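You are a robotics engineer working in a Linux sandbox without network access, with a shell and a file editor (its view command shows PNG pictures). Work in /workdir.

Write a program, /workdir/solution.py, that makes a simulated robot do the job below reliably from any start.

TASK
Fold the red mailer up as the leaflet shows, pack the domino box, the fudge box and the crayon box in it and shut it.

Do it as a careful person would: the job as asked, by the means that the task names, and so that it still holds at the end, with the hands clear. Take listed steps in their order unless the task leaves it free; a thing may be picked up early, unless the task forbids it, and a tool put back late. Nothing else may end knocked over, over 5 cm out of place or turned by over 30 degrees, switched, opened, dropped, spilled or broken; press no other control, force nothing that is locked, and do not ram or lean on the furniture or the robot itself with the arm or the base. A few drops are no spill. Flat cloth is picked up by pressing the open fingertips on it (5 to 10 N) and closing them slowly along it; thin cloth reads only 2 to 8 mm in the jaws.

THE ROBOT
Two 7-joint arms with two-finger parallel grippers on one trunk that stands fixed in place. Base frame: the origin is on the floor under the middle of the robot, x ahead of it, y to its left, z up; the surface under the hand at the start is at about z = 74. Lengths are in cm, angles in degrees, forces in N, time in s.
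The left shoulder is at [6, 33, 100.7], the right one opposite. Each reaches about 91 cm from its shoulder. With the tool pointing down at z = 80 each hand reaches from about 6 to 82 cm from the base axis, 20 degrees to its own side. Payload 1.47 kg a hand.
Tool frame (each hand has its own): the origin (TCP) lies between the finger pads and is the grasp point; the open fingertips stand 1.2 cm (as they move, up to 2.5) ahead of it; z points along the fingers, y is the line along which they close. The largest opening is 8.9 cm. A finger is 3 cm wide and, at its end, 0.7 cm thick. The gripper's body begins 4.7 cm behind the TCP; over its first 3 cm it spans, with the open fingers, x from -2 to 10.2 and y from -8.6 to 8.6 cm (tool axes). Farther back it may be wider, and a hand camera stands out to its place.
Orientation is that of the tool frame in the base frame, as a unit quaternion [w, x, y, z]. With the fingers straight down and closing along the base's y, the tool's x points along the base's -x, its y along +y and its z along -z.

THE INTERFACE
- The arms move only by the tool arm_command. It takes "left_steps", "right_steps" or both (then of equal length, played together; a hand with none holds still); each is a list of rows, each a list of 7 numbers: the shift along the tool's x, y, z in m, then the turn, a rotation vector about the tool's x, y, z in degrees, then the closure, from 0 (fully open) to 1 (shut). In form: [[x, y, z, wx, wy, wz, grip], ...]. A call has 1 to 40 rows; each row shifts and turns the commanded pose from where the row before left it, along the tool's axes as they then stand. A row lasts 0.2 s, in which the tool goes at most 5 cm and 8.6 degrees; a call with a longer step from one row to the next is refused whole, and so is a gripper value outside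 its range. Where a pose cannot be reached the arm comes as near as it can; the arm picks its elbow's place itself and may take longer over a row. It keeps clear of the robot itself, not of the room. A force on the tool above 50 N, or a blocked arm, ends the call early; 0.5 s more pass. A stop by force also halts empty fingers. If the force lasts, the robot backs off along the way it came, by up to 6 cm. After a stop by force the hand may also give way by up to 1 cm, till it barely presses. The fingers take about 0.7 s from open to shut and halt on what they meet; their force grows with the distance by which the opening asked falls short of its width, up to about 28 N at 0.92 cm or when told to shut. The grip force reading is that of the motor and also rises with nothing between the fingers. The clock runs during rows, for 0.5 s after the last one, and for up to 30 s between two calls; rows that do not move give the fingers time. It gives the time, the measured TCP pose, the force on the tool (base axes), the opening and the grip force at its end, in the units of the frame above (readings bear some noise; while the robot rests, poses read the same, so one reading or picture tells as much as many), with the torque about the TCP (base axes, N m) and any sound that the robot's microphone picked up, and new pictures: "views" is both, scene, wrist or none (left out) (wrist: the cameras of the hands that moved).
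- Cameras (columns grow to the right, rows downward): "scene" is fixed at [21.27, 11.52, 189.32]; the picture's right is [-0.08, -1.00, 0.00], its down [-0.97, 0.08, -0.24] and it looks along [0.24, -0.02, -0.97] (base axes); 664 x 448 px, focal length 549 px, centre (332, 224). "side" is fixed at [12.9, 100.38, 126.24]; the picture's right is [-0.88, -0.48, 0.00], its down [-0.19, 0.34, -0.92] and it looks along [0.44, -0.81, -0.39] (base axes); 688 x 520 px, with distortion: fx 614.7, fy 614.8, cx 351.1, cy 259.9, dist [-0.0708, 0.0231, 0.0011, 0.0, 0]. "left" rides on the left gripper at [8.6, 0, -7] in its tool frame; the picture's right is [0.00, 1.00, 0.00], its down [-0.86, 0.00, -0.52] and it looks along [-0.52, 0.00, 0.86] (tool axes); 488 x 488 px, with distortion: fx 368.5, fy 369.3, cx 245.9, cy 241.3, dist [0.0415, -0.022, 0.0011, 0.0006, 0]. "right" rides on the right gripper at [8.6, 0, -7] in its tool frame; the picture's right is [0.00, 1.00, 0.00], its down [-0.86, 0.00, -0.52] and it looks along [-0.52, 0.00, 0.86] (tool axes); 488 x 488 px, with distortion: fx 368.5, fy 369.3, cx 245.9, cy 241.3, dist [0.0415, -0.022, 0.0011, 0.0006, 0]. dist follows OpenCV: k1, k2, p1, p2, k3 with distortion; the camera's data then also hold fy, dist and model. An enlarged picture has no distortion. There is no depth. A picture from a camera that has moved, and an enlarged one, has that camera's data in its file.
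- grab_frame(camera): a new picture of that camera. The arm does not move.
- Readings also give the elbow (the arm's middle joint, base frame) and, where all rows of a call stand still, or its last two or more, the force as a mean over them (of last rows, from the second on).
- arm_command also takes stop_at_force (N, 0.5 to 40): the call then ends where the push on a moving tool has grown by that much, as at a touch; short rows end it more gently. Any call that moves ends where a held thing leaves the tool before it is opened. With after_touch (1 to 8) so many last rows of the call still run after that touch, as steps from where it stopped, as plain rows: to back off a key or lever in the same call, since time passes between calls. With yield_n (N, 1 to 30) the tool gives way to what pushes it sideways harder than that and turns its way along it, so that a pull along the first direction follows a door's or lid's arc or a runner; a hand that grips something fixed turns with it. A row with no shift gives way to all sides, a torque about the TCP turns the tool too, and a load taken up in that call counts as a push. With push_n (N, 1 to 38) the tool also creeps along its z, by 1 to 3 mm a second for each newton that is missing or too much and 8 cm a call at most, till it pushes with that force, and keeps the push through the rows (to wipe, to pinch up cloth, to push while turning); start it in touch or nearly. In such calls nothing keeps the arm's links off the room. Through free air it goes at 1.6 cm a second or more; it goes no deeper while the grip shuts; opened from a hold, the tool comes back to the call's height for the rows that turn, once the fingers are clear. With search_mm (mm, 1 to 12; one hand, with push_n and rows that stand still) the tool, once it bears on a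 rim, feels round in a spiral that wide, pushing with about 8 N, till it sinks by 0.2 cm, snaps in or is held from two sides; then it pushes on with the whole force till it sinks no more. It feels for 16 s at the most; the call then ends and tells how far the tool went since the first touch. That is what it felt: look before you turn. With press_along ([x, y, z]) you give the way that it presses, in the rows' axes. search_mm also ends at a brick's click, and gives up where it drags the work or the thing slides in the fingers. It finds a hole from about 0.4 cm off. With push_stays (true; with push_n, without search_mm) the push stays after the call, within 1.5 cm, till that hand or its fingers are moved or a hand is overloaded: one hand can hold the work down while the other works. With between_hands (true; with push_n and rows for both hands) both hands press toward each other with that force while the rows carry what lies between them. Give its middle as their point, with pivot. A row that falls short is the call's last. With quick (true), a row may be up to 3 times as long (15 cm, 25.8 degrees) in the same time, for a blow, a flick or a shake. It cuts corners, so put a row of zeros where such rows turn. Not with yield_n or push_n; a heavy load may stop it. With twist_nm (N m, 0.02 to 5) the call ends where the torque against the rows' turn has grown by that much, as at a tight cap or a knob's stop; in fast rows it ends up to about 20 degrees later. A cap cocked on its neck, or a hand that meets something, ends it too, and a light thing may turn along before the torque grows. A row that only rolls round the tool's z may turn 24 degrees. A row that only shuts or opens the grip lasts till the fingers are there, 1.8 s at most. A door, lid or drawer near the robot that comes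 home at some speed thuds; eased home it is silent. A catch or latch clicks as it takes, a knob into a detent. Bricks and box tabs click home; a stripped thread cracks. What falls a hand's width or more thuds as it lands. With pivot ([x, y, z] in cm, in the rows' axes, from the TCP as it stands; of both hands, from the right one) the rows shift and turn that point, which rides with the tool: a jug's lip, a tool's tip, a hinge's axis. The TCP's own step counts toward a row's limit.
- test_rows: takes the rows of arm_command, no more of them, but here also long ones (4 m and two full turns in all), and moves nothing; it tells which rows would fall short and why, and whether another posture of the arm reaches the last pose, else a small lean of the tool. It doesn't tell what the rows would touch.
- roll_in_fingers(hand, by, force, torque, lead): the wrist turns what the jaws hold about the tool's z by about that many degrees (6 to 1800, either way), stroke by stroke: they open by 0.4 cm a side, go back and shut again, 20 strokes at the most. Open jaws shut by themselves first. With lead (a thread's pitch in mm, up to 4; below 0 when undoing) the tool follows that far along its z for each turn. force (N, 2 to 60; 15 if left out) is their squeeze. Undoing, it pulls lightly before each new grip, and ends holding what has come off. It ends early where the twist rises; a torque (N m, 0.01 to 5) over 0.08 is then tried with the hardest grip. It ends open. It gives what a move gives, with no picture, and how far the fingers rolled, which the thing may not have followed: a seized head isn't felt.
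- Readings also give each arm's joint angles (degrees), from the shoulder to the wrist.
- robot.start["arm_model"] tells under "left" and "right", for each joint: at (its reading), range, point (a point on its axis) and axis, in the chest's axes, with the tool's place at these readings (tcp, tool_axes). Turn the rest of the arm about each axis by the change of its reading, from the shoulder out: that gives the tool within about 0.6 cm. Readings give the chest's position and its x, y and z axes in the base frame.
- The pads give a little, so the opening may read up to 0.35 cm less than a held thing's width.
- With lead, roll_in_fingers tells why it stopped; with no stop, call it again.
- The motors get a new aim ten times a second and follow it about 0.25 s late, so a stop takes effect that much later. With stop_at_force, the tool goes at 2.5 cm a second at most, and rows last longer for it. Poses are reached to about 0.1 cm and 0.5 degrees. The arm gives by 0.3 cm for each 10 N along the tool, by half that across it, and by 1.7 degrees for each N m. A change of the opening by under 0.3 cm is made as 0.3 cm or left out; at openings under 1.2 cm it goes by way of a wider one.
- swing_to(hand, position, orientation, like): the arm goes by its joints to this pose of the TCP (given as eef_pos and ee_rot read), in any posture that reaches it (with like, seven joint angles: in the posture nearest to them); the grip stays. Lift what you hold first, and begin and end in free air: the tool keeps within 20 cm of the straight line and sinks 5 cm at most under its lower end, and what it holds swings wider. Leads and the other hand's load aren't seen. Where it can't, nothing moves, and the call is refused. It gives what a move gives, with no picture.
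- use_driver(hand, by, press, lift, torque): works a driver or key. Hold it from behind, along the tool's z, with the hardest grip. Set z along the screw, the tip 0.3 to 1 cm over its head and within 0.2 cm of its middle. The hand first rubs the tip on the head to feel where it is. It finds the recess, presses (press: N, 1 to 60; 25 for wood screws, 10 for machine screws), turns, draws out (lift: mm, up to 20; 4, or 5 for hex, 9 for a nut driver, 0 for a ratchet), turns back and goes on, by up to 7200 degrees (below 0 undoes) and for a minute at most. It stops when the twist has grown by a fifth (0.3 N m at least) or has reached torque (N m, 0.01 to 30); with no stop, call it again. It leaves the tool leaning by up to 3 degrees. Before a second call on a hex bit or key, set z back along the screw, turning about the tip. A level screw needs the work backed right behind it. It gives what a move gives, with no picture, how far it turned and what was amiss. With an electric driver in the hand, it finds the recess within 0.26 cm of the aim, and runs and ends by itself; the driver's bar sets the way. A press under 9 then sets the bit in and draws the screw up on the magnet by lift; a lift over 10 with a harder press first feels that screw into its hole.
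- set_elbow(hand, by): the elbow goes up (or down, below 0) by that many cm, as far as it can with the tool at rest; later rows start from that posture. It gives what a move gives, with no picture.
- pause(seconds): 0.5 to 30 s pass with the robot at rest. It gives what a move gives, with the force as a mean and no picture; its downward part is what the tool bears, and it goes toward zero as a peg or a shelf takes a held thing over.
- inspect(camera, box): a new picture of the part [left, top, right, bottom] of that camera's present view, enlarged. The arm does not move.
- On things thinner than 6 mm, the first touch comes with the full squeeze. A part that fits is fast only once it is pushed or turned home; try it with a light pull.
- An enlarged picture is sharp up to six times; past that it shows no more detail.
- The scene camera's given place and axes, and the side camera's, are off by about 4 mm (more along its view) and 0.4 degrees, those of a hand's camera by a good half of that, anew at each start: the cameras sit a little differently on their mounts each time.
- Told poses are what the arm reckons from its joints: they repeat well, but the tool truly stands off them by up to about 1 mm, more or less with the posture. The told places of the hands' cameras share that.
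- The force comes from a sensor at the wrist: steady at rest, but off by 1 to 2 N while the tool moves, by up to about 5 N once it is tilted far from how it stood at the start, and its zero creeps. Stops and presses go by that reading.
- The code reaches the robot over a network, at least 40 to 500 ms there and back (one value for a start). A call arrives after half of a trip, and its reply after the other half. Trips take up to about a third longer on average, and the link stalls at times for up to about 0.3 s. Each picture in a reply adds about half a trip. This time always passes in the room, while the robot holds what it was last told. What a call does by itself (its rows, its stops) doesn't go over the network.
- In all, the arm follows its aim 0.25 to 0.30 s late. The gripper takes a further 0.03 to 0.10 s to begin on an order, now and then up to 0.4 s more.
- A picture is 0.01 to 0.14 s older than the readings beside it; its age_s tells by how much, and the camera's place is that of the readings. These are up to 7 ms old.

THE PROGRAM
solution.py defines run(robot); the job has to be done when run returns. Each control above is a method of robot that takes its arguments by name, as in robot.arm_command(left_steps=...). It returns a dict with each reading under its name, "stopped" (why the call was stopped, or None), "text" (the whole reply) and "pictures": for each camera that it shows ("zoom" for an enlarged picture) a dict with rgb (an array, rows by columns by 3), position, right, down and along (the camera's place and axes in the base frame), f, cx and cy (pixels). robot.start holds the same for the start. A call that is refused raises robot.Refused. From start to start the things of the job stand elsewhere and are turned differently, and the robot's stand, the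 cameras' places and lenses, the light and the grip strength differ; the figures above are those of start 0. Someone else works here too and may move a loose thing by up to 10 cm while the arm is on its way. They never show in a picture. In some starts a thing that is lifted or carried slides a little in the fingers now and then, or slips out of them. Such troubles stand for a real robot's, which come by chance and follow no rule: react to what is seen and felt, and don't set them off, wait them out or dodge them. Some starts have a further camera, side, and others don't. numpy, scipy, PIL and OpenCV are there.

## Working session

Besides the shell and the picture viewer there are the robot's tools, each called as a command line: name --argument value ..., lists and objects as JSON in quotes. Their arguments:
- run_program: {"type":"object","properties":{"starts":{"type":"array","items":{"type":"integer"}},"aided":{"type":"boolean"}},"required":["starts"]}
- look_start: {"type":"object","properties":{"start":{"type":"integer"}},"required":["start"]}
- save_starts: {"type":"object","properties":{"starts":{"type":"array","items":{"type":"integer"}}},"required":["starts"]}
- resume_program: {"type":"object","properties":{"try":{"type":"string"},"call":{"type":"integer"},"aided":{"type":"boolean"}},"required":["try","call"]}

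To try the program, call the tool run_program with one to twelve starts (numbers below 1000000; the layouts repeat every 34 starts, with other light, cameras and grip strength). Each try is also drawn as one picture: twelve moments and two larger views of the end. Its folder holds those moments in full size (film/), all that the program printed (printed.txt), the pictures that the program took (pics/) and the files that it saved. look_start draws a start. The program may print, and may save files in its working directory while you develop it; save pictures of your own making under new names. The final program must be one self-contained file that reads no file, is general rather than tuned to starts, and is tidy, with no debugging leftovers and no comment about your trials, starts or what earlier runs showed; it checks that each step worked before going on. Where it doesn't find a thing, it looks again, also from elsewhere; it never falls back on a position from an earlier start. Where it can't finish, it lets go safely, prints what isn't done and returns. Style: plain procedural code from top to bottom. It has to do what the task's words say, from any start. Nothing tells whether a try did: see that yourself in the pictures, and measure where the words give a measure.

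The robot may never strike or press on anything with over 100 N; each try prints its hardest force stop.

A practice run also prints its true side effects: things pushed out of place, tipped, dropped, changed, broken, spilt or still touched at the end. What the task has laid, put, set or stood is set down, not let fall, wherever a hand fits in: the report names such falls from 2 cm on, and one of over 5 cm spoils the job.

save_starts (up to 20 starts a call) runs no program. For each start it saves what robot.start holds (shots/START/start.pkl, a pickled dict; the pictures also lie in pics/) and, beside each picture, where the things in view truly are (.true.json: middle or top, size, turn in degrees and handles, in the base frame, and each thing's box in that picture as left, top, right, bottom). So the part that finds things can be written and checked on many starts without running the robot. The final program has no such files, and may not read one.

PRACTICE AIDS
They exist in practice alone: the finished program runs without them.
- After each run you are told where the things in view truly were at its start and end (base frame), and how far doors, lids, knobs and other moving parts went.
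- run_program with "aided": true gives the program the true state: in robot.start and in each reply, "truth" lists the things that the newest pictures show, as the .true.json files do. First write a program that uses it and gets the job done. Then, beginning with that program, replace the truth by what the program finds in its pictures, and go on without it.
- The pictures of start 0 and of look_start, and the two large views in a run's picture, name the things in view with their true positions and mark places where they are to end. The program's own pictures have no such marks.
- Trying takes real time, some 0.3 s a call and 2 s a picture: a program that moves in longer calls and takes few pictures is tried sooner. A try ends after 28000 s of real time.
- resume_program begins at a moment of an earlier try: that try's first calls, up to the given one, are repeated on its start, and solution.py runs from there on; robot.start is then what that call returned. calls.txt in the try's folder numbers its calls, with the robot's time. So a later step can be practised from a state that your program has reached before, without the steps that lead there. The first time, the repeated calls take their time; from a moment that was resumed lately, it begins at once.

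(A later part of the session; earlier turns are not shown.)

run_program --starts '[1021,1022,1023,1024,1025,1029,1030,1031,1032,1033,1037,1038]'

```text
start 1021: the program ran to its end; ended at 821 s after 391 calls; force stops 0; side effects: none; picture: runs/074_start1021/film.png
truly, at the start (base frame, cm): red mailer middle [38.3, 5.7, 74.1], turned -86.0 degrees; domino box middle [58.8, -34.5, 74.8], turned 57.0 degrees; red mailer inside top [38.7, 5.7, 74.3], turned -86.0 degrees; fudge box middle [52.0, 35.5, 74.8], turned -50.0 degrees; crayon box middle [57.6, -18.3, 74.8], turned 158.0 degrees; red mailer right inner wall middle [39.7, -14.2, 74.1], turned to 0.0 degrees (shut 90.0, open 0.0); red mailer left back ear middle [46.2, 16.5, 74.1], turned to 0.0 degrees (shut 90.0, open 0.0); red mailer left lid wing middle [54.9, 16.7, 74.1], turned to 0.0 degrees (shut 90.0, open 0.0); red mailer right wall top middle [39.5, -10.3, 74.1], turned to 0.0 degrees (shut 90.0, open 0.0); red mailer left wall top middle [37.2, 21.6, 74.1], turned to 0.0 degrees (shut 90.0, open 0.0); red mailer left inner wall middle [36.9, 25.5, 74.1], turned to 0.0 degrees (shut 90.0, open 0.0); red mailer left outer wall middle [37.5, 17.6, 74.1], turned to -0.0 degrees (shut 90.0, open 0.0); red mailer right outer wall middle [39.2, -6.3, 74.1], turned to -0.0 degrees (shut 90.0, open 0.0); red mailer right back ear middle [47.7, -4.0, 74.1], turned to 0.0 degrees (shut 90.0, open 0.0); red mailer back wall middle [47.1, 6.3, 74.1], turned to -0.0 degrees (shut 90.0, open 0.0); red mailer lid middle [55.7, 6.9, 74.1], turned to -0.0 degrees (shut 90.0, open 0.0)
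truly, at the end (base frame, cm): red mailer middle [48.2, -0.7, 74.1], turned -89.0 degrees; domino box middle [48.2, -0.5, 75.1], turned 91.0 degrees; red mailer inside top [48.6, -0.7, 74.3], turned -89.0 degrees; fudge box middle [48.3, -1.2, 76.7], turned -89.0 degrees; crayon box middle [48.3, -0.6, 78.3], turned -89.0 degrees
truly, parts that move: red mailer right inner wall turns from 90 (shut) to 0 (open) degrees: 0 at the start, 0 to 99.5 on the way, 87.5 at the end; red mailer left back ear turns from 90 (shut) to 0 (open) degrees: 0 at the start, -0.9 to 166.7 on the way, 89.5 at the end; red mailer left lid wing turns from 90 (shut) to 0 (open) degrees: 0 at the start, 0 to 172 on the way, 92.3 at the end; red mailer right wall top turns from 90 (shut) to 0 (open) degrees: 0 at the start, 0 to 99.2 on the way, 91.9 at the end; red mailer left wall top turns from 90 (shut) to 0 (open) degrees: 0 at the start, 0 to 99.2 on the way, 89.1 at the end; red mailer left inner wall turns from 90 (shut) to 0 (open) degrees: 0 at the start, 0 to 101.5 on the way, 90.4 at the end; red mailer left outer wall turns from 90 (shut) to 0 (open) degrees: -0 at the start, -0.1 to 90.4 on the way, 89.6 at the end; red mailer right outer wall turns from 90 (shut) to 0 (open) degrees: -0 at the start, -0 to 90.3 on the way, 89.6 at the end
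Trouble while laying the blank ready: a pose is out of the arm's reach.
The mailer is folded, packed and shut.

start 1022: the program ran to its end; ended at 741 s after 351 calls; force stops 0; side effects: none; picture: runs/074_start1022/film.png
truly, at the start (base frame, cm): red mailer middle [53.3, 13.1, 74.1], turned -112.0 degrees; domino box middle [47.2, -19.8, 74.8], turned 16.0 degrees; red mailer inside top [53.6, 12.9, 74.3], turned -112.0 degrees; fudge box middle [73.8, 30.6, 74.8], turned -146.0 degrees; crayon box middle [75.1, -21.8, 74.8], turned -13.0 degrees; red mailer left outer wall middle [57.9, 24.2, 74.1], turned to -0.0 degrees (shut 90.0, open 0.0); red mailer left wall top middle [59.4, 27.8, 74.1], turned to 0.0 degrees (shut 90.0, open 0.0); red mailer left front ear middle [49.2, 25.9, 74.1], turned to -0.0 degrees (shut 90.0, open 0.0); red mailer left inner wall middle [60.9, 31.4, 74.1], turned to 0.0 degrees (shut 90.0, open 0.0); red mailer left back ear middle [65.2, 19.3, 74.1], turned to 0.0 degrees (shut 90.0, open 0.0); red mailer front wall middle [45.2, 16.4, 74.1], turned to -0.0 degrees (shut 90.0, open 0.0); red mailer back wall middle [61.4, 9.7, 74.1], turned to -0.0 degrees (shut 90.0, open 0.0); red mailer left lid wing middle [73.1, 15.6, 74.1], turned to 0.0 degrees (shut 90.0, open 0.0); red mailer right inner wall middle [45.7, -5.3, 74.1], turned to 0.0 degrees (shut 90.0, open 0.0); red mailer lid middle [69.4, 6.4, 74.1], turned to -0.0 degrees (shut 90.0, open 0.0); red mailer right wall top middle [47.2, -1.7, 74.1], turned to 0.0 degrees (shut 90.0, open 0.0)
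truly, at the end (base frame, cm): red mailer middle [47.4, -0.8, 74.1], turned -89.0 degrees; domino box middle [47.1, -0.9, 75.1], turned 91.0 degrees; red mailer inside top [47.8, -0.8, 74.3], turned -89.0 degrees; fudge box middle [47.3, -0.6, 76.7], turned 90.0 degrees; crayon box middle [47.1, -1.0, 78.3], turned 91.0 degrees
truly, parts that move: red mailer left outer wall turns from 90 (shut) to 0 (open) degrees: -0 at the start, -0.2 to 90.4 on the way, 89.6 at the end; red mailer left wall top turns from 90 (shut) to 0 (open) degrees: 0 at the start, 0 to 99.2 on the way, 89.3 at the end; red mailer left front ear turns from 90 (shut) to 0 (open) degrees: -0 at the start, -0.5 to 172 on the way, 89.5 at the end; red mailer left inner wall turns from 90 (shut) to 0 (open) degrees: 0 at the start, -0.1 to 110.7 on the way, 90.1 at the end; red mailer left back ear turns from 90 (shut) to 0 (open) degrees: 0 at the start, -1.2 to 165.4 on the way, 89.5 at the end; red mailer front wall turns from 90 (shut) to 0 (open) degrees: -0 at the start, -0 to 90.4 on the way, 89.4 at the end; red mailer back wall turns from 90 (shut) to 0 (open) degrees: -0 at the start, -0 to 90.9 on the way, 90.9 at the end; red mailer left lid wing turns from 90 (shut) to 0 (open) degrees: 0 at the start, 0 to 172 on the way, 93.1 at the end
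The mailer is folded, packed and shut.

start 1023: the program ran to its end; ended at 712 s after 321 calls; force stops 0; side effects: none; picture: runs/074_start1023/film.png
truly, at the start (base frame, cm): red mailer middle [51.0, 12.5, 74.1], turned -128.0 degrees; domino box middle [59.4, -17.4, 74.8], turned -86.0 degrees; red mailer inside top [51.3, 12.2, 74.3], turned -128.0 degrees; fudge box middle [68.4, 41.2, 74.8], turned 11.0 degrees; crayon box middle [82.8, -9.3, 74.8], turned -121.0 degrees; red mailer right inner wall middle [38.7, -3.2, 74.1], turned to -0.0 degrees (shut 90.0, open 0.0); red mailer right wall top middle [41.2, -0.1, 74.1], turned to -0.0 degrees (shut 90.0, open 0.0); red mailer right back ear middle [51.5, -1.0, 74.1], turned to 0.0 degrees (shut 90.0, open 0.0); red mailer right outer wall middle [43.6, 3.0, 74.1], turned to -0.0 degrees (shut 90.0, open 0.0); red mailer right lid wing middle [58.6, -6.0, 74.1], turned to 0.0 degrees (shut 90.0, open 0.0); red mailer front wall middle [44.1, 17.9, 74.1], turned to 0.0 degrees (shut 90.0, open 0.0); red mailer right front ear middle [37.9, 9.7, 74.1], turned to -0.0 degrees (shut 90.0, open 0.0); red mailer back wall middle [58.0, 7.0, 74.1], turned to -0.0 degrees (shut 90.0, open 0.0); red mailer left front ear middle [50.6, 25.9, 74.1], turned to -0.0 degrees (shut 90.0, open 0.0); red mailer lid middle [64.7, 1.7, 74.1], turned to -0.0 degrees (shut 90.0, open 0.0); red mailer left outer wall middle [58.4, 21.9, 74.1], turned to -0.0 degrees (shut 90.0, open 0.0)
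truly, at the end (base frame, cm): red mailer middle [48.4, -0.5, 74.1], turned -87.0 degrees; domino box middle [48.2, -0.5, 75.1], turned -87.0 degrees; red mailer inside top [48.8, -0.5, 74.3], turned -87.0 degrees; fudge box middle [48.5, -0.7, 76.7], turned -87.0 degrees; crayon box middle [48.6, -0.4, 78.3], turned -87.0 degrees
truly, parts that move: red mailer right inner wall turns from 90 (shut) to 0 (open) degrees: -0 at the start, -0 to 111 on the way, 87.3 at the end; red mailer right wall top turns from 90 (shut) to 0 (open) degrees: -0 at the start, -0 to 98.9 on the way, 92.2 at the end; red mailer right back ear turns from 90 (shut) to 0 (open) degrees: 0 at the start, -0.9 to 167.1 on the way, 89.5 at the end; red mailer right outer wall turns from 90 (shut) to 0 (open) degrees: -0 at the start, -0 to 90.4 on the way, 89.6 at the end; red mailer right lid wing turns from 90 (shut) to 0 (open) degrees: 0 at the start, 0 to 172 on the way, 92 at the end; red mailer front wall turns from 90 (shut) to 0 (open) degrees: 0 at the start, 0 to 90.3 on the way, 89.4 at the end; red mailer right front ear turns from 90 (shut) to 0 (open) degrees: -0 at the start, -0.3 to 172 on the way, 89.5 at the end; red mailer back wall turns from 90 (shut) to 0 (open) degrees: -0 at the start, -0 to 90.9 on the way, 90.9 at the end
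The mailer is folded, packed and shut.

start 1024: the program ran to its end; ended at 825 s after 377 calls; force stops 0; side effects: none; picture: runs/074_start1024/film.png
truly, at the start (base frame, cm): red mailer middle [46.8, -0.9, 74.1], turned 145.0 degrees; domino box middle [62.7, -40.2, 74.8], turned -40.0 degrees; red mailer inside top [46.5, -1.3, 74.3], turned 145.0 degrees; fudge box middle [42.9, 31.0, 74.8], turned 90.0 degrees; crayon box middle [40.5, -35.3, 74.8], turned 121.0 degrees; red mailer left lid wing middle [44.9, -20.8, 74.1], turned to 0.0 degrees (shut 90.0, open 0.0); red mailer left back ear middle [50.2, -13.9, 74.1], turned to 0.0 degrees (shut 90.0, open 0.0); red mailer tuck flap middle [32.0, -22.0, 74.1], turned to -0.0 degrees (shut 90.0, open 0.0); red mailer right outer wall middle [36.9, 5.9, 74.1], turned to -0.0 degrees (shut 90.0, open 0.0); red mailer right wall top middle [33.6, 8.2, 74.1], turned to -0.0 degrees (shut 90.0, open 0.0); red mailer right front ear middle [43.3, 12.0, 74.1], turned to -0.0 degrees (shut 90.0, open 0.0); red mailer right inner wall middle [30.5, 10.4, 74.1], turned to -0.0 degrees (shut 90.0, open 0.0); red mailer lid middle [36.8, -15.2, 74.1], turned to -0.0 degrees (shut 90.0, open 0.0); red mailer right back ear middle [33.4, -2.1, 74.1], turned to 0.0 degrees (shut 90.0, open 0.0); red mailer left inner wall middle [63.0, -12.3, 74.1], turned to 0.0 degrees (shut 90.0, open 0.0); red mailer front wall middle [51.8, 6.2, 74.1], turned to 0.0 degrees (shut 90.0, open 0.0)
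truly, at the end (base frame, cm): red mailer middle [47.2, -2.9, 74.1], turned -90.0 degrees; domino box middle [47.0, -2.7, 75.1], turned 90.0 degrees; red mailer inside top [47.6, -2.9, 74.3], turned -90.0 degrees; fudge box middle [47.1, -2.5, 76.7], turned 90.0 degrees; crayon box middle [47.2, -2.7, 78.3], turned -90.0 degrees
truly, parts that move: red mailer left lid wing turns from 90 (shut) to 0 (open) degrees: 0 at the start, 0 to 172 on the way, 92 at the end; red mailer left back ear turns from 90 (shut) to 0 (open) degrees: 0 at the start, -1.1 to 163.5 on the way, 89.5 at the end; red mailer tuck flap turns from 90 (shut) to 0 (open) degrees: -0 at the start, -0 to 118.7 on the way, 89.4 at the end; red mailer right outer wall turns from 90 (shut) to 0 (open) degrees: -0 at the start, -0 to 90.4 on the way, 89.6 at the end; red mailer right wall top turns from 90 (shut) to 0 (open) degrees: -0 at the start, -0 to 99 on the way, 91.6 at the end; red mailer right front ear turns from 90 (shut) to 0 (open) degrees: -0 at the start, -0.4 to 172 on the way, 89.5 at the end; red mailer right inner wall turns from 90 (shut) to 0 (open) degrees: -0 at the start, -0.1 to 110.4 on the way, 87.8 at the end; red mailer lid turns from 90 (shut) to 0 (open) degrees: -0 at the start, -80.7 to 90.3 on the way, 90.3 at the end
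Trouble while laying the blank ready: a pose is out of the arm's reach.
The right hand is hindered: a pose is out of the arm's reach
The mailer is folded, packed and shut.

start 1025: the program ran to its end; ended at 813 s after 373 calls; force stops 0; side effects: none; picture: runs/074_start1025/film.png
truly, at the start (base frame, cm): red mailer middle [56.4, 5.5, 74.1], turned 51.0 degrees; domino box middle [48.5, -27.9, 74.8], turned 165.0 degrees; red mailer inside top [56.1, 5.8, 74.3], turned 51.0 degrees; fudge box middle [49.1, 39.0, 74.8], turned 65.0 degrees; crayon box middle [78.4, -15.6, 74.8], turned -7.0 degrees; red mailer left front ear middle [56.8, -7.9, 74.1], turned to -0.0 degrees (shut 90.0, open 0.0); red mailer left inner wall middle [44.0, -10.0, 74.1], turned to 0.0 degrees (shut 90.0, open 0.0); red mailer left wall top middle [46.5, -7.0, 74.1], turned to 0.0 degrees (shut 90.0, open 0.0); red mailer left outer wall middle [49.0, -3.9, 74.1], turned to -0.0 degrees (shut 90.0, open 0.0); red mailer lid middle [42.8, 16.4, 74.1], turned to -0.0 degrees (shut 90.0, open 0.0); red mailer tuck flap middle [36.3, 21.5, 74.1], turned to -0.0 degrees (shut 90.0, open 0.0); red mailer right lid wing middle [49.0, 24.1, 74.1], turned to 0.0 degrees (shut 90.0, open 0.0); red mailer back wall middle [49.5, 11.0, 74.1], turned to -0.0 degrees (shut 90.0, open 0.0); red mailer left lid wing middle [36.7, 8.6, 74.1], turned to 0.0 degrees (shut 90.0, open 0.0); red mailer front wall middle [63.3, 0.0, 74.1], turned to 0.0 degrees (shut 90.0, open 0.0); red mailer right back ear middle [56.1, 18.9, 74.1], turned to 0.0 degrees (shut 90.0, open 0.0)
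truly, at the end (base frame, cm): red mailer middle [47.5, -1.0, 74.1], turned -90.0 degrees; domino box middle [47.3, -1.0, 75.1], turned -90.0 degrees; red mailer inside top [47.9, -1.0, 74.3], turned -90.0 degrees; fudge box middle [47.4, -1.1, 76.7], turned -90.0 degrees; crayon box middle [47.5, -1.1, 78.3], turned 91.0 degrees
truly, parts that move: red mailer left front ear turns from 90 (shut) to 0 (open) degrees: -0 at the start, -0.5 to 172 on the way, 89.5 at the end; red mailer left inner wall turns from 90 (shut) to 0 (open) degrees: 0 at the start, 0 to 111.1 on the way, 86.4 at the end; red mailer left wall top turns from 90 (shut) to 0 (open) degrees: 0 at the start, 0 to 99.2 on the way, 93 at the end; red mailer left outer wall turns from 90 (shut) to 0 (open) degrees: -0 at the start, -0.2 to 90.4 on the way, 89.6 at the end; red mailer lid turns from 90 (shut) to 0 (open) degrees: -0 at the start, -80.5 to 90.5 on the way, 90.4 at the end; red mailer tuck flap turns from 90 (shut) to 0 (open) degrees: -0 at the start, -0.4 to 120.9 on the way, 89.2 at the end; red mailer right lid wing turns from 90 (shut) to 0 (open) degrees: 0 at the start, 0 to 172 on the way, 93.7 at the end; red mailer back wall turns from 90 (shut) to 0 (open) degrees: -0 at the start, -0 to 91 on the way, 91 at the end
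The mailer is folded, packed and shut.

start 1029: the program ran to its end; ended at 863 s after 358 calls; force stops 0; side effects: none; picture: runs/074_start1029/film.png
truly, at the start (base frame, cm): red mailer middle [48.0, 2.5, 74.1], turned -69.0 degrees; domino box middle [74.9, -36.6, 74.8], turned 136.0 degrees; red mailer inside top [48.4, 2.7, 74.3], turned -69.0 degrees; fudge box middle [58.7, 34.0, 74.8], turned -32.0 degrees; crayon box middle [76.0, -23.4, 74.8], turned 89.0 degrees; red mailer right inner wall middle [55.3, -16.0, 74.1], turned to 0.0 degrees (shut 90.0, open 0.0); red mailer right front ear middle [43.7, -10.2, 74.1], turned to -0.0 degrees (shut 90.0, open 0.0); red mailer right wall top middle [53.8, -12.4, 74.1], turned to 0.0 degrees (shut 90.0, open 0.0); red mailer left outer wall middle [43.7, 13.7, 74.1], turned to -0.0 degrees (shut 90.0, open 0.0); red mailer left wall top middle [42.2, 17.4, 74.1], turned to 0.0 degrees (shut 90.0, open 0.0); red mailer right outer wall middle [52.4, -8.6, 74.1], turned to -0.0 degrees (shut 90.0, open 0.0); red mailer left back ear middle [52.4, 15.3, 74.1], turned to 0.0 degrees (shut 90.0, open 0.0); red mailer left inner wall middle [40.8, 21.0, 74.1], turned to 0.0 degrees (shut 90.0, open 0.0); red mailer left front ear middle [36.2, 9.0, 74.1], turned to -0.0 degrees (shut 90.0, open 0.0); red mailer back wall middle [56.3, 5.7, 74.1], turned to -0.0 degrees (shut 90.0, open 0.0); red mailer front wall middle [39.9, -0.7, 74.1], turned to -0.0 degrees (shut 90.0, open 0.0)
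truly, at the end (base frame, cm): red mailer middle [48.3, -1.1, 74.1], turned -91.0 degrees; domino box middle [48.4, -1.0, 75.1], turned -90.0 degrees; red mailer inside top [48.7, -1.1, 74.3], turned -91.0 degrees; fudge box middle [48.3, -1.1, 76.7], turned -91.0 degrees; crayon box middle [48.4, -1.0, 78.3], turned 89.0 degrees
truly, parts that move: red mailer right inner wall turns from 90 (shut) to 0 (open) degrees: 0 at the start, 0 to 110.1 on the way, 87.6 at the end; red mailer right front ear turns from 90 (shut) to 0 (open) degrees: -0 at the start, -0.5 to 172 on the way, 89.5 at the end; red mailer right wall top turns from 90 (shut) to 0 (open) degrees: 0 at the start, 0 to 98.9 on the way, 91.9 at the end; red mailer left outer wall turns from 90 (shut) to 0 (open) degrees: -0 at the start, -0.1 to 90.4 on the way, 89.6 at the end; red mailer left wall top turns from 90 (shut) to 0 (open) degrees: 0 at the start, 0 to 99.3 on the way, 89.8 at the end; red mailer right outer wall turns from 90 (shut) to 0 (open) degrees: -0 at the start, -0 to 90.4 on the way, 89.6 at the end; red mailer left back ear turns from 90 (shut) to 0 (open) degrees: 0 at the start, -0.9 to 164 on the way, 89.5 at the end; red mailer left inner wall turns from 90 (shut) to 0 (open) degrees: 0 at the start, -0.3 to 99 on the way, 89.7 at the end
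The mailer is folded, packed and shut.

start 1030: the program ran to its end; ended at 847 s after 333 calls; force stops 0; side effects: none; picture: runs/074_start1030/film.png
truly, at the start (base frame, cm): red mailer middle [55.3, 8.6, 74.1], turned -87.0 degrees; domino box middle [73.2, -34.3, 74.8], turned 5.0 degrees; red mailer inside top [55.7, 8.6, 74.3], turned -87.0 degrees; fudge box middle [70.4, 32.0, 74.8], turned -129.0 degrees; crayon box middle [84.9, -9.7, 74.8], turned -89.0 degrees; red mailer left front ear middle [46.1, 18.4, 74.1], turned to -0.0 degrees (shut 90.0, open 0.0); red mailer right inner wall middle [56.3, -11.3, 74.1], turned to 0.0 degrees (shut 90.0, open 0.0); red mailer right wall top middle [56.1, -7.4, 74.1], turned to 0.0 degrees (shut 90.0, open 0.0); red mailer left outer wall middle [54.7, 20.5, 74.1], turned to -0.0 degrees (shut 90.0, open 0.0); red mailer left wall top middle [54.5, 24.5, 74.1], turned to 0.0 degrees (shut 90.0, open 0.0); red mailer front wall middle [46.5, 8.1, 74.1], turned to -0.0 degrees (shut 90.0, open 0.0); red mailer left inner wall middle [54.3, 28.4, 74.1], turned to 0.0 degrees (shut 90.0, open 0.0); red mailer right outer wall middle [55.9, -3.4, 74.1], turned to -0.0 degrees (shut 90.0, open 0.0); red mailer left back ear middle [63.4, 19.3, 74.1], turned to 0.0 degrees (shut 90.0, open 0.0); red mailer right front ear middle [47.2, -2.2, 74.1], turned to -0.0 degrees (shut 90.0, open 0.0); red mailer right back ear middle [64.4, -1.3, 74.1], turned to 0.0 degrees (shut 90.0, open 0.0)
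truly, at the end (base frame, cm): red mailer middle [48.3, -0.7, 74.1], turned -89.0 degrees; domino box middle [48.3, -0.8, 75.1], turned 92.0 degrees; red mailer inside top [48.7, -0.7, 74.3], turned -89.0 degrees; fudge box middle [48.3, -0.9, 76.7], turned 91.0 degrees; crayon box middle [48.5, -0.6, 78.3], turned -89.0 degrees
truly, parts that move: red mailer left front ear turns from 90 (shut) to 0 (open) degrees: -0 at the start, -0.4 to 172 on the way, 89.5 at the end; red mailer right inner wall turns from 90 (shut) to 0 (open) degrees: 0 at the start, 0 to 111.4 on the way, 87.1 at the end; red mailer right wall top turns from 90 (shut) to 0 (open) degrees: 0 at the start, 0 to 99.1 on the way, 92.3 at the end; red mailer left outer wall turns from 90 (shut) to 0 (open) degrees: -0 at the start, -0.3 to 90.3 on the way, 89.6 at the end; red mailer left wall top turns from 90 (shut) to 0 (open) degrees: 0 at the start, 0 to 98.9 on the way, 91.3 at the end; red mailer front wall turns from 90 (shut) to 0 (open) degrees: -0 at the start, -0.1 to 90.2 on the way, 89.4 at the end; red mailer left inner wall turns from 90 (shut) to 0 (open) degrees: 0 at the start, -0.3 to 110.5 on the way, 88.1 at the end; red mailer right outer wall turns from 90 (shut) to 0 (open) degrees: -0 at the start, -0 to 90.4 on the way, 89.6 at the end
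The mailer is folded, packed and shut.

start 1031: the program ran to its end; ended at 738 s after 334 calls; force stops 0; side effects: none; picture: runs/074_start1031/film.png
truly, at the start (base frame, cm): red mailer middle [57.6, 16.5, 74.1], turned -87.0 degrees; domino box middle [68.9, -20.8, 74.8], turned 153.0 degrees; red mailer inside top [58.0, 16.5, 74.3], turned -87.0 degrees; fudge box middle [68.9, 34.2, 74.8], turned -34.0 degrees; crayon box middle [75.1, -3.8, 74.8], turned -3.0 degrees; red mailer left front ear middle [48.5, 26.3, 74.1], turned to -0.0 degrees (shut 90.0, open 0.0); red mailer front wall middle [48.9, 16.0, 74.1], turned to -0.0 degrees (shut 90.0, open 0.0); red mailer left outer wall middle [57.0, 28.5, 74.1], turned to -0.0 degrees (shut 90.0, open 0.0); red mailer left wall top middle [56.8, 32.5, 74.1], turned to 0.0 degrees (shut 90.0, open 0.0); red mailer left inner wall middle [56.6, 36.4, 74.1], turned to 0.0 degrees (shut 90.0, open 0.0); red mailer right inner wall middle [58.7, -3.3, 74.1], turned to 0.0 degrees (shut 90.0, open 0.0); red mailer right wall top middle [58.5, 0.5, 74.1], turned to 0.0 degrees (shut 90.0, open 0.0); red mailer right front ear middle [49.5, 5.8, 74.1], turned to -0.0 degrees (shut 90.0, open 0.0); red mailer right outer wall middle [58.3, 4.5, 74.1], turned to -0.0 degrees (shut 90.0, open 0.0); red mailer left back ear middle [65.7, 27.2, 74.1], turned to 0.0 degrees (shut 90.0, open 0.0); red mailer back wall middle [66.4, 17.0, 74.1], turned to -0.0 degrees (shut 90.0, open 0.0)
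truly, at the end (base frame, cm): red mailer middle [48.3, -1.1, 74.1], turned -91.0 degrees; domino box middle [48.3, -1.1, 75.1], turned -92.0 degrees; red mailer inside top [48.7, -1.1, 74.3], turned -91.0 degrees; fudge box middle [48.4, -0.9, 76.7], turned -91.0 degrees; crayon box middle [48.5, -1.3, 78.3], turned 89.0 degrees
truly, parts that move: red mailer left front ear turns from 90 (shut) to 0 (open) degrees: -0 at the start, -0.4 to 172 on the way, 89.5 at the end; red mailer front wall turns from 90 (shut) to 0 (open) degrees: -0 at the start, -0 to 90.6 on the way, 89.4 at the end; red mailer left outer wall turns from 90 (shut) to 0 (open) degrees: -0 at the start, -0.1 to 90.3 on the way, 89.6 at the end; red mailer left wall top turns from 90 (shut) to 0 (open) degrees: 0 at the start, 0 to 98.8 on the way, 92.5 at the end; red mailer left inner wall turns from 90 (shut) to 0 (open) degrees: 0 at the start, -0.1 to 110.5 on the way, 86.9 at the end; red mailer right inner wall turns from 90 (shut) to 0 (open) degrees: 0 at the start, 0 to 101.1 on the way, 87.5 at the end; red mailer right wall top turns from 90 (shut) to 0 (open) degrees: 0 at the start, 0 to 98.9 on the way, 92 at the end; red mailer right front ear turns from 90 (shut) to 0 (open) degrees: -0 at the start, -0.4 to 172 on the way, 89.5 at the end
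The mailer is folded, packed and shut.

start 1032: the program ran to its end; ended at 818 s after 338 calls; force stops 0; side effects: none; picture: runs/074_start1032/film.png
truly, at the start (base frame, cm): red mailer middle [39.0, 8.6, 74.1], turned -77.0 degrees; domino box middle [62.6, -9.3, 74.8], turned -8.0 degrees; red mailer inside top [39.4, 8.7, 74.3], turned -77.0 degrees; fudge box middle [59.0, 36.5, 74.8], turned 5.0 degrees; crayon box middle [65.6, -24.9, 74.8], turned 177.0 degrees; red mailer left back ear middle [45.2, 20.5, 74.1], turned to 0.0 degrees (shut 90.0, open 0.0); red mailer left outer wall middle [36.3, 20.3, 74.1], turned to -0.0 degrees (shut 90.0, open 0.0); red mailer right inner wall middle [43.4, -10.8, 74.1], turned to 0.0 degrees (shut 90.0, open 0.0); red mailer left wall top middle [35.4, 24.2, 74.1], turned to 0.0 degrees (shut 90.0, open 0.0); red mailer right wall top middle [42.6, -7.0, 74.1], turned to 0.0 degrees (shut 90.0, open 0.0); red mailer left inner wall middle [34.6, 28.0, 74.1], turned to 0.0 degrees (shut 90.0, open 0.0); red mailer right outer wall middle [41.7, -3.1, 74.1], turned to -0.0 degrees (shut 90.0, open 0.0); red mailer back wall middle [47.6, 10.5, 74.1], turned to -0.0 degrees (shut 90.0, open 0.0); red mailer left lid wing middle [53.7, 22.1, 74.1], turned to 0.0 degrees (shut 90.0, open 0.0); red mailer right back ear middle [49.7, 0.5, 74.1], turned to 0.0 degrees (shut 90.0, open 0.0); red mailer left front ear middle [28.3, 16.7, 74.1], turned to -0.0 degrees (shut 90.0, open 0.0)
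truly, at the end (base frame, cm): red mailer middle [50.6, -1.2, 74.1], turned -84.0 degrees; domino box middle [50.8, -1.1, 75.1], turned 96.0 degrees; red mailer inside top [51.0, -1.2, 74.3], turned -84.0 degrees; fudge box middle [50.7, -1.2, 76.7], turned -84.0 degrees; crayon box middle [50.9, -1.2, 78.3], turned -84.0 degrees
truly, parts that move: red mailer left back ear turns from 90 (shut) to 0 (open) degrees: 0 at the start, -0.9 to 167.6 on the way, 89.5 at the end; red mailer left outer wall turns from 90 (shut) to 0 (open) degrees: -0 at the start, -0.1 to 90.3 on the way, 89.6 at the end; red mailer right inner wall turns from 90 (shut) to 0 (open) degrees: 0 at the start, 0 to 109 on the way, 88 at the end; red mailer left wall top turns from 90 (shut) to 0 (open) degrees: 0 at the start, 0 to 98.7 on the way, 92.4 at the end; red mailer right wall top turns from 90 (shut) to 0 (open) degrees: 0 at the start, 0 to 97.8 on the way, 91.4 at the end; red mailer left inner wall turns from 90 (shut) to 0 (open) degrees: 0 at the start, 0 to 99.6 on the way, 87 at the end; red mailer right outer wall turns from 90 (shut) to 0 (open) degrees: -0 at the start, -0 to 90.4 on the way, 89.6 at the end; red mailer back wall turns from 90 (shut) to 0 (open) degrees: -0 at the start, -0 to 91 on the way, 91 at the end
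The mailer is folded, packed and shut.

start 1033: the program ran to its end; ended at 179 s after 78 calls; force stops 0; side effects: none; picture: runs/074_start1033/film.png
truly, at the start (base frame, cm): red mailer middle [56.1, 0.2, 74.1], turned -109.0 degrees; domino box middle [55.6, -29.8, 74.8], turned -137.0 degrees; red mailer inside top [56.5, 0.0, 74.3], turned -109.0 degrees; fudge box middle [79.4, 24.9, 74.8], turned 32.0 degrees; crayon box middle [80.9, -35.3, 74.8], turned 108.0 degrees; red mailer right inner wall middle [49.5, -18.6, 74.1], turned to 0.0 degrees (shut 90.0, open 0.0); red mailer front wall middle [47.8, 3.1, 74.1], turned to -0.0 degrees (shut 90.0, open 0.0); red mailer left front ear middle [51.3, 12.7, 74.1], turned to -0.0 degrees (shut 90.0, open 0.0); red mailer right wall top middle [50.8, -14.9, 74.1], turned to 0.0 degrees (shut 90.0, open 0.0); red mailer right back ear middle [60.9, -12.4, 74.1], turned to 0.0 degrees (shut 90.0, open 0.0); red mailer right outer wall middle [52.1, -11.2, 74.1], turned to -0.0 degrees (shut 90.0, open 0.0); red mailer left outer wall middle [60.0, 11.5, 74.1], turned to -0.0 degrees (shut 90.0, open 0.0); red mailer right front ear middle [44.5, -6.7, 74.1], turned to -0.0 degrees (shut 90.0, open 0.0); red mailer right lid wing middle [69.2, -14.9, 74.1], turned to 0.0 degrees (shut 90.0, open 0.0); red mailer left wall top middle [61.4, 15.3, 74.1], turned to 0.0 degrees (shut 90.0, open 0.0); red mailer left inner wall middle [62.6, 18.9, 74.1], turned to 0.0 degrees (shut 90.0, open 0.0)
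truly, at the end (base frame, cm): red mailer middle [52.3, 0.2, 76.1], turned -89.0 degrees; domino box middle [51.9, -39.8, 74.8], turned -90.0 degrees; red mailer inside top [52.8, 0.2, 76.1], turned -89.0 degrees; fudge box middle [79.4, 24.9, 74.8], turned 32.0 degrees; crayon box middle [80.9, -35.3, 74.8], turned 108.0 degrees; red mailer right lid wing middle [69.4, -9.4, 74.2], turned to 0.0 degrees (shut 90.0, open 0.0); red mailer right back ear middle [60.8, -9.9, 74.2], turned to 0.0 degrees (shut 90.0, open 0.0); red mailer tuck flap middle [77.7, 0.6, 74.2], turned to -0.1 degrees (shut 90.0, open 0.0); red mailer lid middle [69.4, 0.4, 74.2], turned to -0.1 degrees (shut 90.0, open 0.0); red mailer right inner wall middle [52.6, -19.6, 76.1], turned to 0.0 degrees (shut 90.0, open 0.0); red mailer right wall top middle [52.5, -15.8, 76.1], turned to 0.1 degrees (shut 90.0, open 0.0); red mailer right outer wall middle [52.5, -11.8, 76.1], turned to 0.0 degrees (shut 90.0, open 0.0); red mailer back wall middle [60.8, 0.3, 74.2], turned to 21.7 degrees (shut 90.0, open 0.0); red mailer right front ear middle [47.6, -10.1, 81.5], turned to -0.5 degrees (shut 90.0, open 0.0); red mailer left lid wing middle [69.2, 10.3, 74.2], turned to 0.2 degrees (shut 90.0, open 0.0); red mailer front wall middle [47.5, 0.2, 81.6], turned to 67.0 degrees (shut 90.0, open 0.0)
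truly, parts that move: red mailer right inner wall turns from 90 (shut) to 0 (open) degrees: 0 at the start, 0 to 0 on the way, 0 at the end; red mailer front wall turns from 90 (shut) to 0 (open) degrees: -0 at the start, -0 to 84.9 on the way, 67 at the end; red mailer left front ear turns from 90 (shut) to 0 (open) degrees: -0 at the start, -0.5 to 0.1 on the way, -0.5 at the end; red mailer right wall top turns from 90 (shut) to 0 (open) degrees: 0 at the start, 0 to 0.1 on the way, 0.1 at the end; red mailer right back ear turns from 90 (shut) to 0 (open) degrees: 0 at the start, 0 to 0.1 on the way, 0 at the end; red mailer right outer wall turns from 90 (shut) to 0 (open) degrees: -0 at the start, -0 to 0.2 on the way, 0 at the end; red mailer left outer wall turns from 90 (shut) to 0 (open) degrees: -0 at the start, -0.1 to 0.2 on the way, 0 at the end; red mailer right front ear turns from 90 (shut) to 0 (open) degrees: -0 at the start, -0.5 to -0 on the way, -0.5 at the end
Trouble while raising the back wall: a pose is out of the arm's reach.
The right hand is hindered: a pose is out of the arm's reach
The right hand is hindered: a pose is out of the arm's reach
Not done: raising the back wall, folding the ears in, closing the right wall, closing the left wall, folding the lid's wings, folding the tuck flap, packing the domino box, packing the fudge box, packing the crayon box, steadying the mailer, shutting the lid

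start 1037: the program ran to its end; ended at 828 s after 360 calls; force stops 0; side effects: none; picture: runs/074_start1037/film.png
truly, at the start (base frame, cm): red mailer middle [44.8, 6.5, 74.1], turned 143.0 degrees; domino box middle [49.3, -34.3, 74.8], turned 4.0 degrees; red mailer inside top [44.5, 6.1, 74.3], turned 143.0 degrees; fudge box middle [64.6, 32.4, 74.8], turned -178.0 degrees; crayon box middle [70.6, -18.6, 74.8], turned -96.0 degrees; red mailer right front ear middle [41.7, 19.5, 74.1], turned to -0.0 degrees (shut 90.0, open 0.0); red mailer front wall middle [50.0, 13.5, 74.1], turned to -0.0 degrees (shut 90.0, open 0.0); red mailer right outer wall middle [35.1, 13.6, 74.1], turned to -0.0 degrees (shut 90.0, open 0.0); red mailer right wall top middle [31.9, 16.0, 74.1], turned to -0.0 degrees (shut 90.0, open 0.0); red mailer left front ear middle [58.2, 7.3, 74.1], turned to -0.0 degrees (shut 90.0, open 0.0); red mailer right inner wall middle [28.8, 18.3, 74.1], turned to -0.0 degrees (shut 90.0, open 0.0); red mailer left lid wing middle [42.3, -13.4, 74.1], turned to 0.0 degrees (shut 90.0, open 0.0); red mailer tuck flap middle [29.4, -14.2, 74.1], turned to -0.0 degrees (shut 90.0, open 0.0); red mailer right back ear middle [31.4, 5.7, 74.1], turned to 0.0 degrees (shut 90.0, open 0.0); red mailer left outer wall middle [54.4, -0.7, 74.1], turned to -0.0 degrees (shut 90.0, open 0.0); red mailer lid middle [34.3, -7.5, 74.1], turned to -0.0 degrees (shut 90.0, open 0.0)
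truly, at the end (base frame, cm): red mailer middle [48.2, -0.5, 74.1], turned -89.0 degrees; domino box middle [48.2, -0.6, 75.1], turned 92.0 degrees; red mailer inside top [48.6, -0.5, 74.3], turned -89.0 degrees; fudge box middle [48.3, -0.2, 76.7], turned 90.0 degrees; crayon box middle [48.4, -0.6, 78.3], turned -89.0 degrees
truly, parts that move: red mailer right front ear turns from 90 (shut) to 0 (open) degrees: -0 at the start, -0.5 to 172 on the way, 89.5 at the end; red mailer front wall turns from 90 (shut) to 0 (open) degrees: -0 at the start, -0 to 90.5 on the way, 89.3 at the end; red mailer right outer wall turns from 90 (shut) to 0 (open) degrees: -0 at the start, -0.1 to 90.3 on the way, 89.6 at the end; red mailer right wall top turns from 90 (shut) to 0 (open) degrees: -0 at the start, -0 to 99 on the way, 92.4 at the end; red mailer left front ear turns from 90 (shut) to 0 (open) degrees: -0 at the start, -0.5 to 172 on the way, 89.5 at the end; red mailer right inner wall turns from 90 (shut) to 0 (open) degrees: -0 at the start, -0 to 99.6 on the way, 87.1 at the end; red mailer left lid wing turns from 90 (shut) to 0 (open) degrees: 0 at the start, 0 to 172 on the way, 92.7 at the end; red mailer tuck flap turns from 90 (shut) to 0 (open) degrees: -0 at the start, -0 to 118.1 on the way, 88.9 at the end
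The mailer is folded, packed and shut.

start 1038: the program ran to its end; ended at 836 s after 358 calls; force stops 0; side effects: none; picture: runs/074_start1038/film.png
truly, at the start (base frame, cm): red mailer middle [43.6, 12.0, 74.1], turned 56.0 degrees; domino box middle [31.9, -15.1, 74.8], turned 107.0 degrees; red mailer inside top [43.3, 12.2, 74.3], turned 56.0 degrees; fudge box middle [41.9, 46.1, 74.8], turned 154.0 degrees; crayon box middle [40.8, -14.4, 74.8], turned 97.0 degrees; red mailer right back ear middle [42.2, 25.3, 74.1], turned to 0.0 degrees (shut 90.0, open 0.0); red mailer right lid wing middle [34.8, 29.9, 74.1], turned to 0.0 degrees (shut 90.0, open 0.0); red mailer right inner wall middle [54.7, 28.5, 74.1], turned to 0.0 degrees (shut 90.0, open 0.0); red mailer right wall top middle [52.6, 25.2, 74.1], turned to 0.0 degrees (shut 90.0, open 0.0); red mailer right outer wall middle [50.3, 21.9, 74.1], turned to -0.0 degrees (shut 90.0, open 0.0); red mailer back wall middle [36.3, 16.9, 74.1], turned to -0.0 degrees (shut 90.0, open 0.0); red mailer lid middle [29.2, 21.7, 74.1], turned to -0.0 degrees (shut 90.0, open 0.0); red mailer tuck flap middle [22.3, 26.3, 74.1], turned to -0.0 degrees (shut 90.0, open 0.0); red mailer right front ear middle [56.5, 15.7, 74.1], turned to -0.0 degrees (shut 90.0, open 0.0); red mailer left front ear middle [45.1, -1.4, 74.1], turned to -0.0 degrees (shut 90.0, open 0.0); red mailer left lid wing middle [23.7, 13.5, 74.1], turned to 0.0 degrees (shut 90.0, open 0.0)
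truly, at the end (base frame, cm): red mailer middle [47.7, -1.3, 74.1], turned -91.0 degrees; domino box middle [47.4, -1.4, 75.1], turned 88.0 degrees; red mailer inside top [48.1, -1.3, 74.3], turned -91.0 degrees; fudge box middle [47.6, -1.3, 76.7], turned 89.0 degrees; crayon box middle [47.6, -1.5, 78.3], turned 89.0 degrees
truly, parts that move: red mailer right back ear turns from 90 (shut) to 0 (open) degrees: 0 at the start, -1.1 to 164.2 on the way, 89.5 at the end; red mailer right lid wing turns from 90 (shut) to 0 (open) degrees: 0 at the start, 0 to 172 on the way, 94.3 at the end; red mailer right inner wall turns from 90 (shut) to 0 (open) degrees: 0 at the start, 0 to 109.6 on the way, 87.9 at the end; red mailer right wall top turns from 90 (shut) to 0 (open) degrees: 0 at the start, 0 to 99.1 on the way, 91.5 at the end; red mailer right outer wall turns from 90 (shut) to 0 (open) degrees: -0 at the start, -0 to 90.4 on the way, 89.6 at the end; red mailer back wall turns from 90 (shut) to 0 (open) degrees: -0 at the start, -0 to 91 on the way, 91 at the end; red mailer lid turns from 90 (shut) to 0 (open) degrees: -0 at the start, -80.7 to 91 on the way, 91 at the end; red mailer tuck flap turns from 90 (shut) to 0 (open) degrees: -0 at the start, -1 to 117.3 on the way, 88.7 at the end
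The mailer is folded, packed and shut.
```

```bash
cd /workdir && ls && ls runs 2>/dev/null | tail -5
```

```text
__pycache__
bak
dev
pics
runs
shots
solution.py
src
start0
tmp
074_start1031
074_start1032
074_start1033
074_start1037
074_start1038
```

```bash
cd /workdir; ls runs/074_start1021 runs/074_start1021/film; cat runs/074_start1033/printed.txt; cat runs/074_start1033/calls.txt | cut -c1-260 | tail -40
```

```text
runs/074_start1021:
calls.txt
film
film.png
pics
printed.txt
solution.py

runs/074_start1021/film:
00_0s.png
01_24s.png
02_73s.png
03_110s.png
04_152s.png
05_200s.png
06_319s.png
07_445s.png
08_555s.png
09_649s.png
10_722s.png
11_821s.png
Trouble while raising the back wall: a pose is out of the arm's reach.
The right hand is hindered: a pose is out of the arm's reach
The right hand is hindered: a pose is out of the arm's reach
Not done: raising the back wall, folding the ears in, closing the right wall, closing the left wall, folding the lid's wings, folding the tuck flap, packing the domino box, packing the fudge box, packing the crayon box, steadying the mailer, shutting the lid
39 86.4 s arm_command
40 88.8 s arm_command
41 90.6 s arm_command
42 92.2 s arm_command
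43 94.1 s arm_command
44 96.1 s arm_command
45 100.4 s arm_command
46 102.1 s arm_command
47 105.0 s arm_command
48 105.3 s inspect
49 108.3 s arm_command
50 113.7 s arm_command
51 117.7 s arm_command
52 118.8 s arm_command
53 119.9 s arm_command
54 121.3 s arm_command
55 122.8 s arm_command
56 123.2 s inspect
57 125.1 s arm_command
58 127.8 s arm_command
59 136.7 s arm_command
60 138.0 s arm_command
61 140.4 s arm_command
62 142.5 s arm_command
63 148.8 s arm_command
64 149.1 s inspect
65 151.4 s arm_command
66 154.2 s arm_command
67 155.2 s arm_command
68 157.3 s arm_command
69 158.8 s arm_command
70 164.1 s arm_command
71 165.4 s arm_command
72 167.5 s arm_command
73 169.2 s arm_command
74 171.4 s arm_command
75 172.9 s arm_command
76 174.1 s swing_to
77 175.9 s arm_command
78 179.1 s swing_to
```

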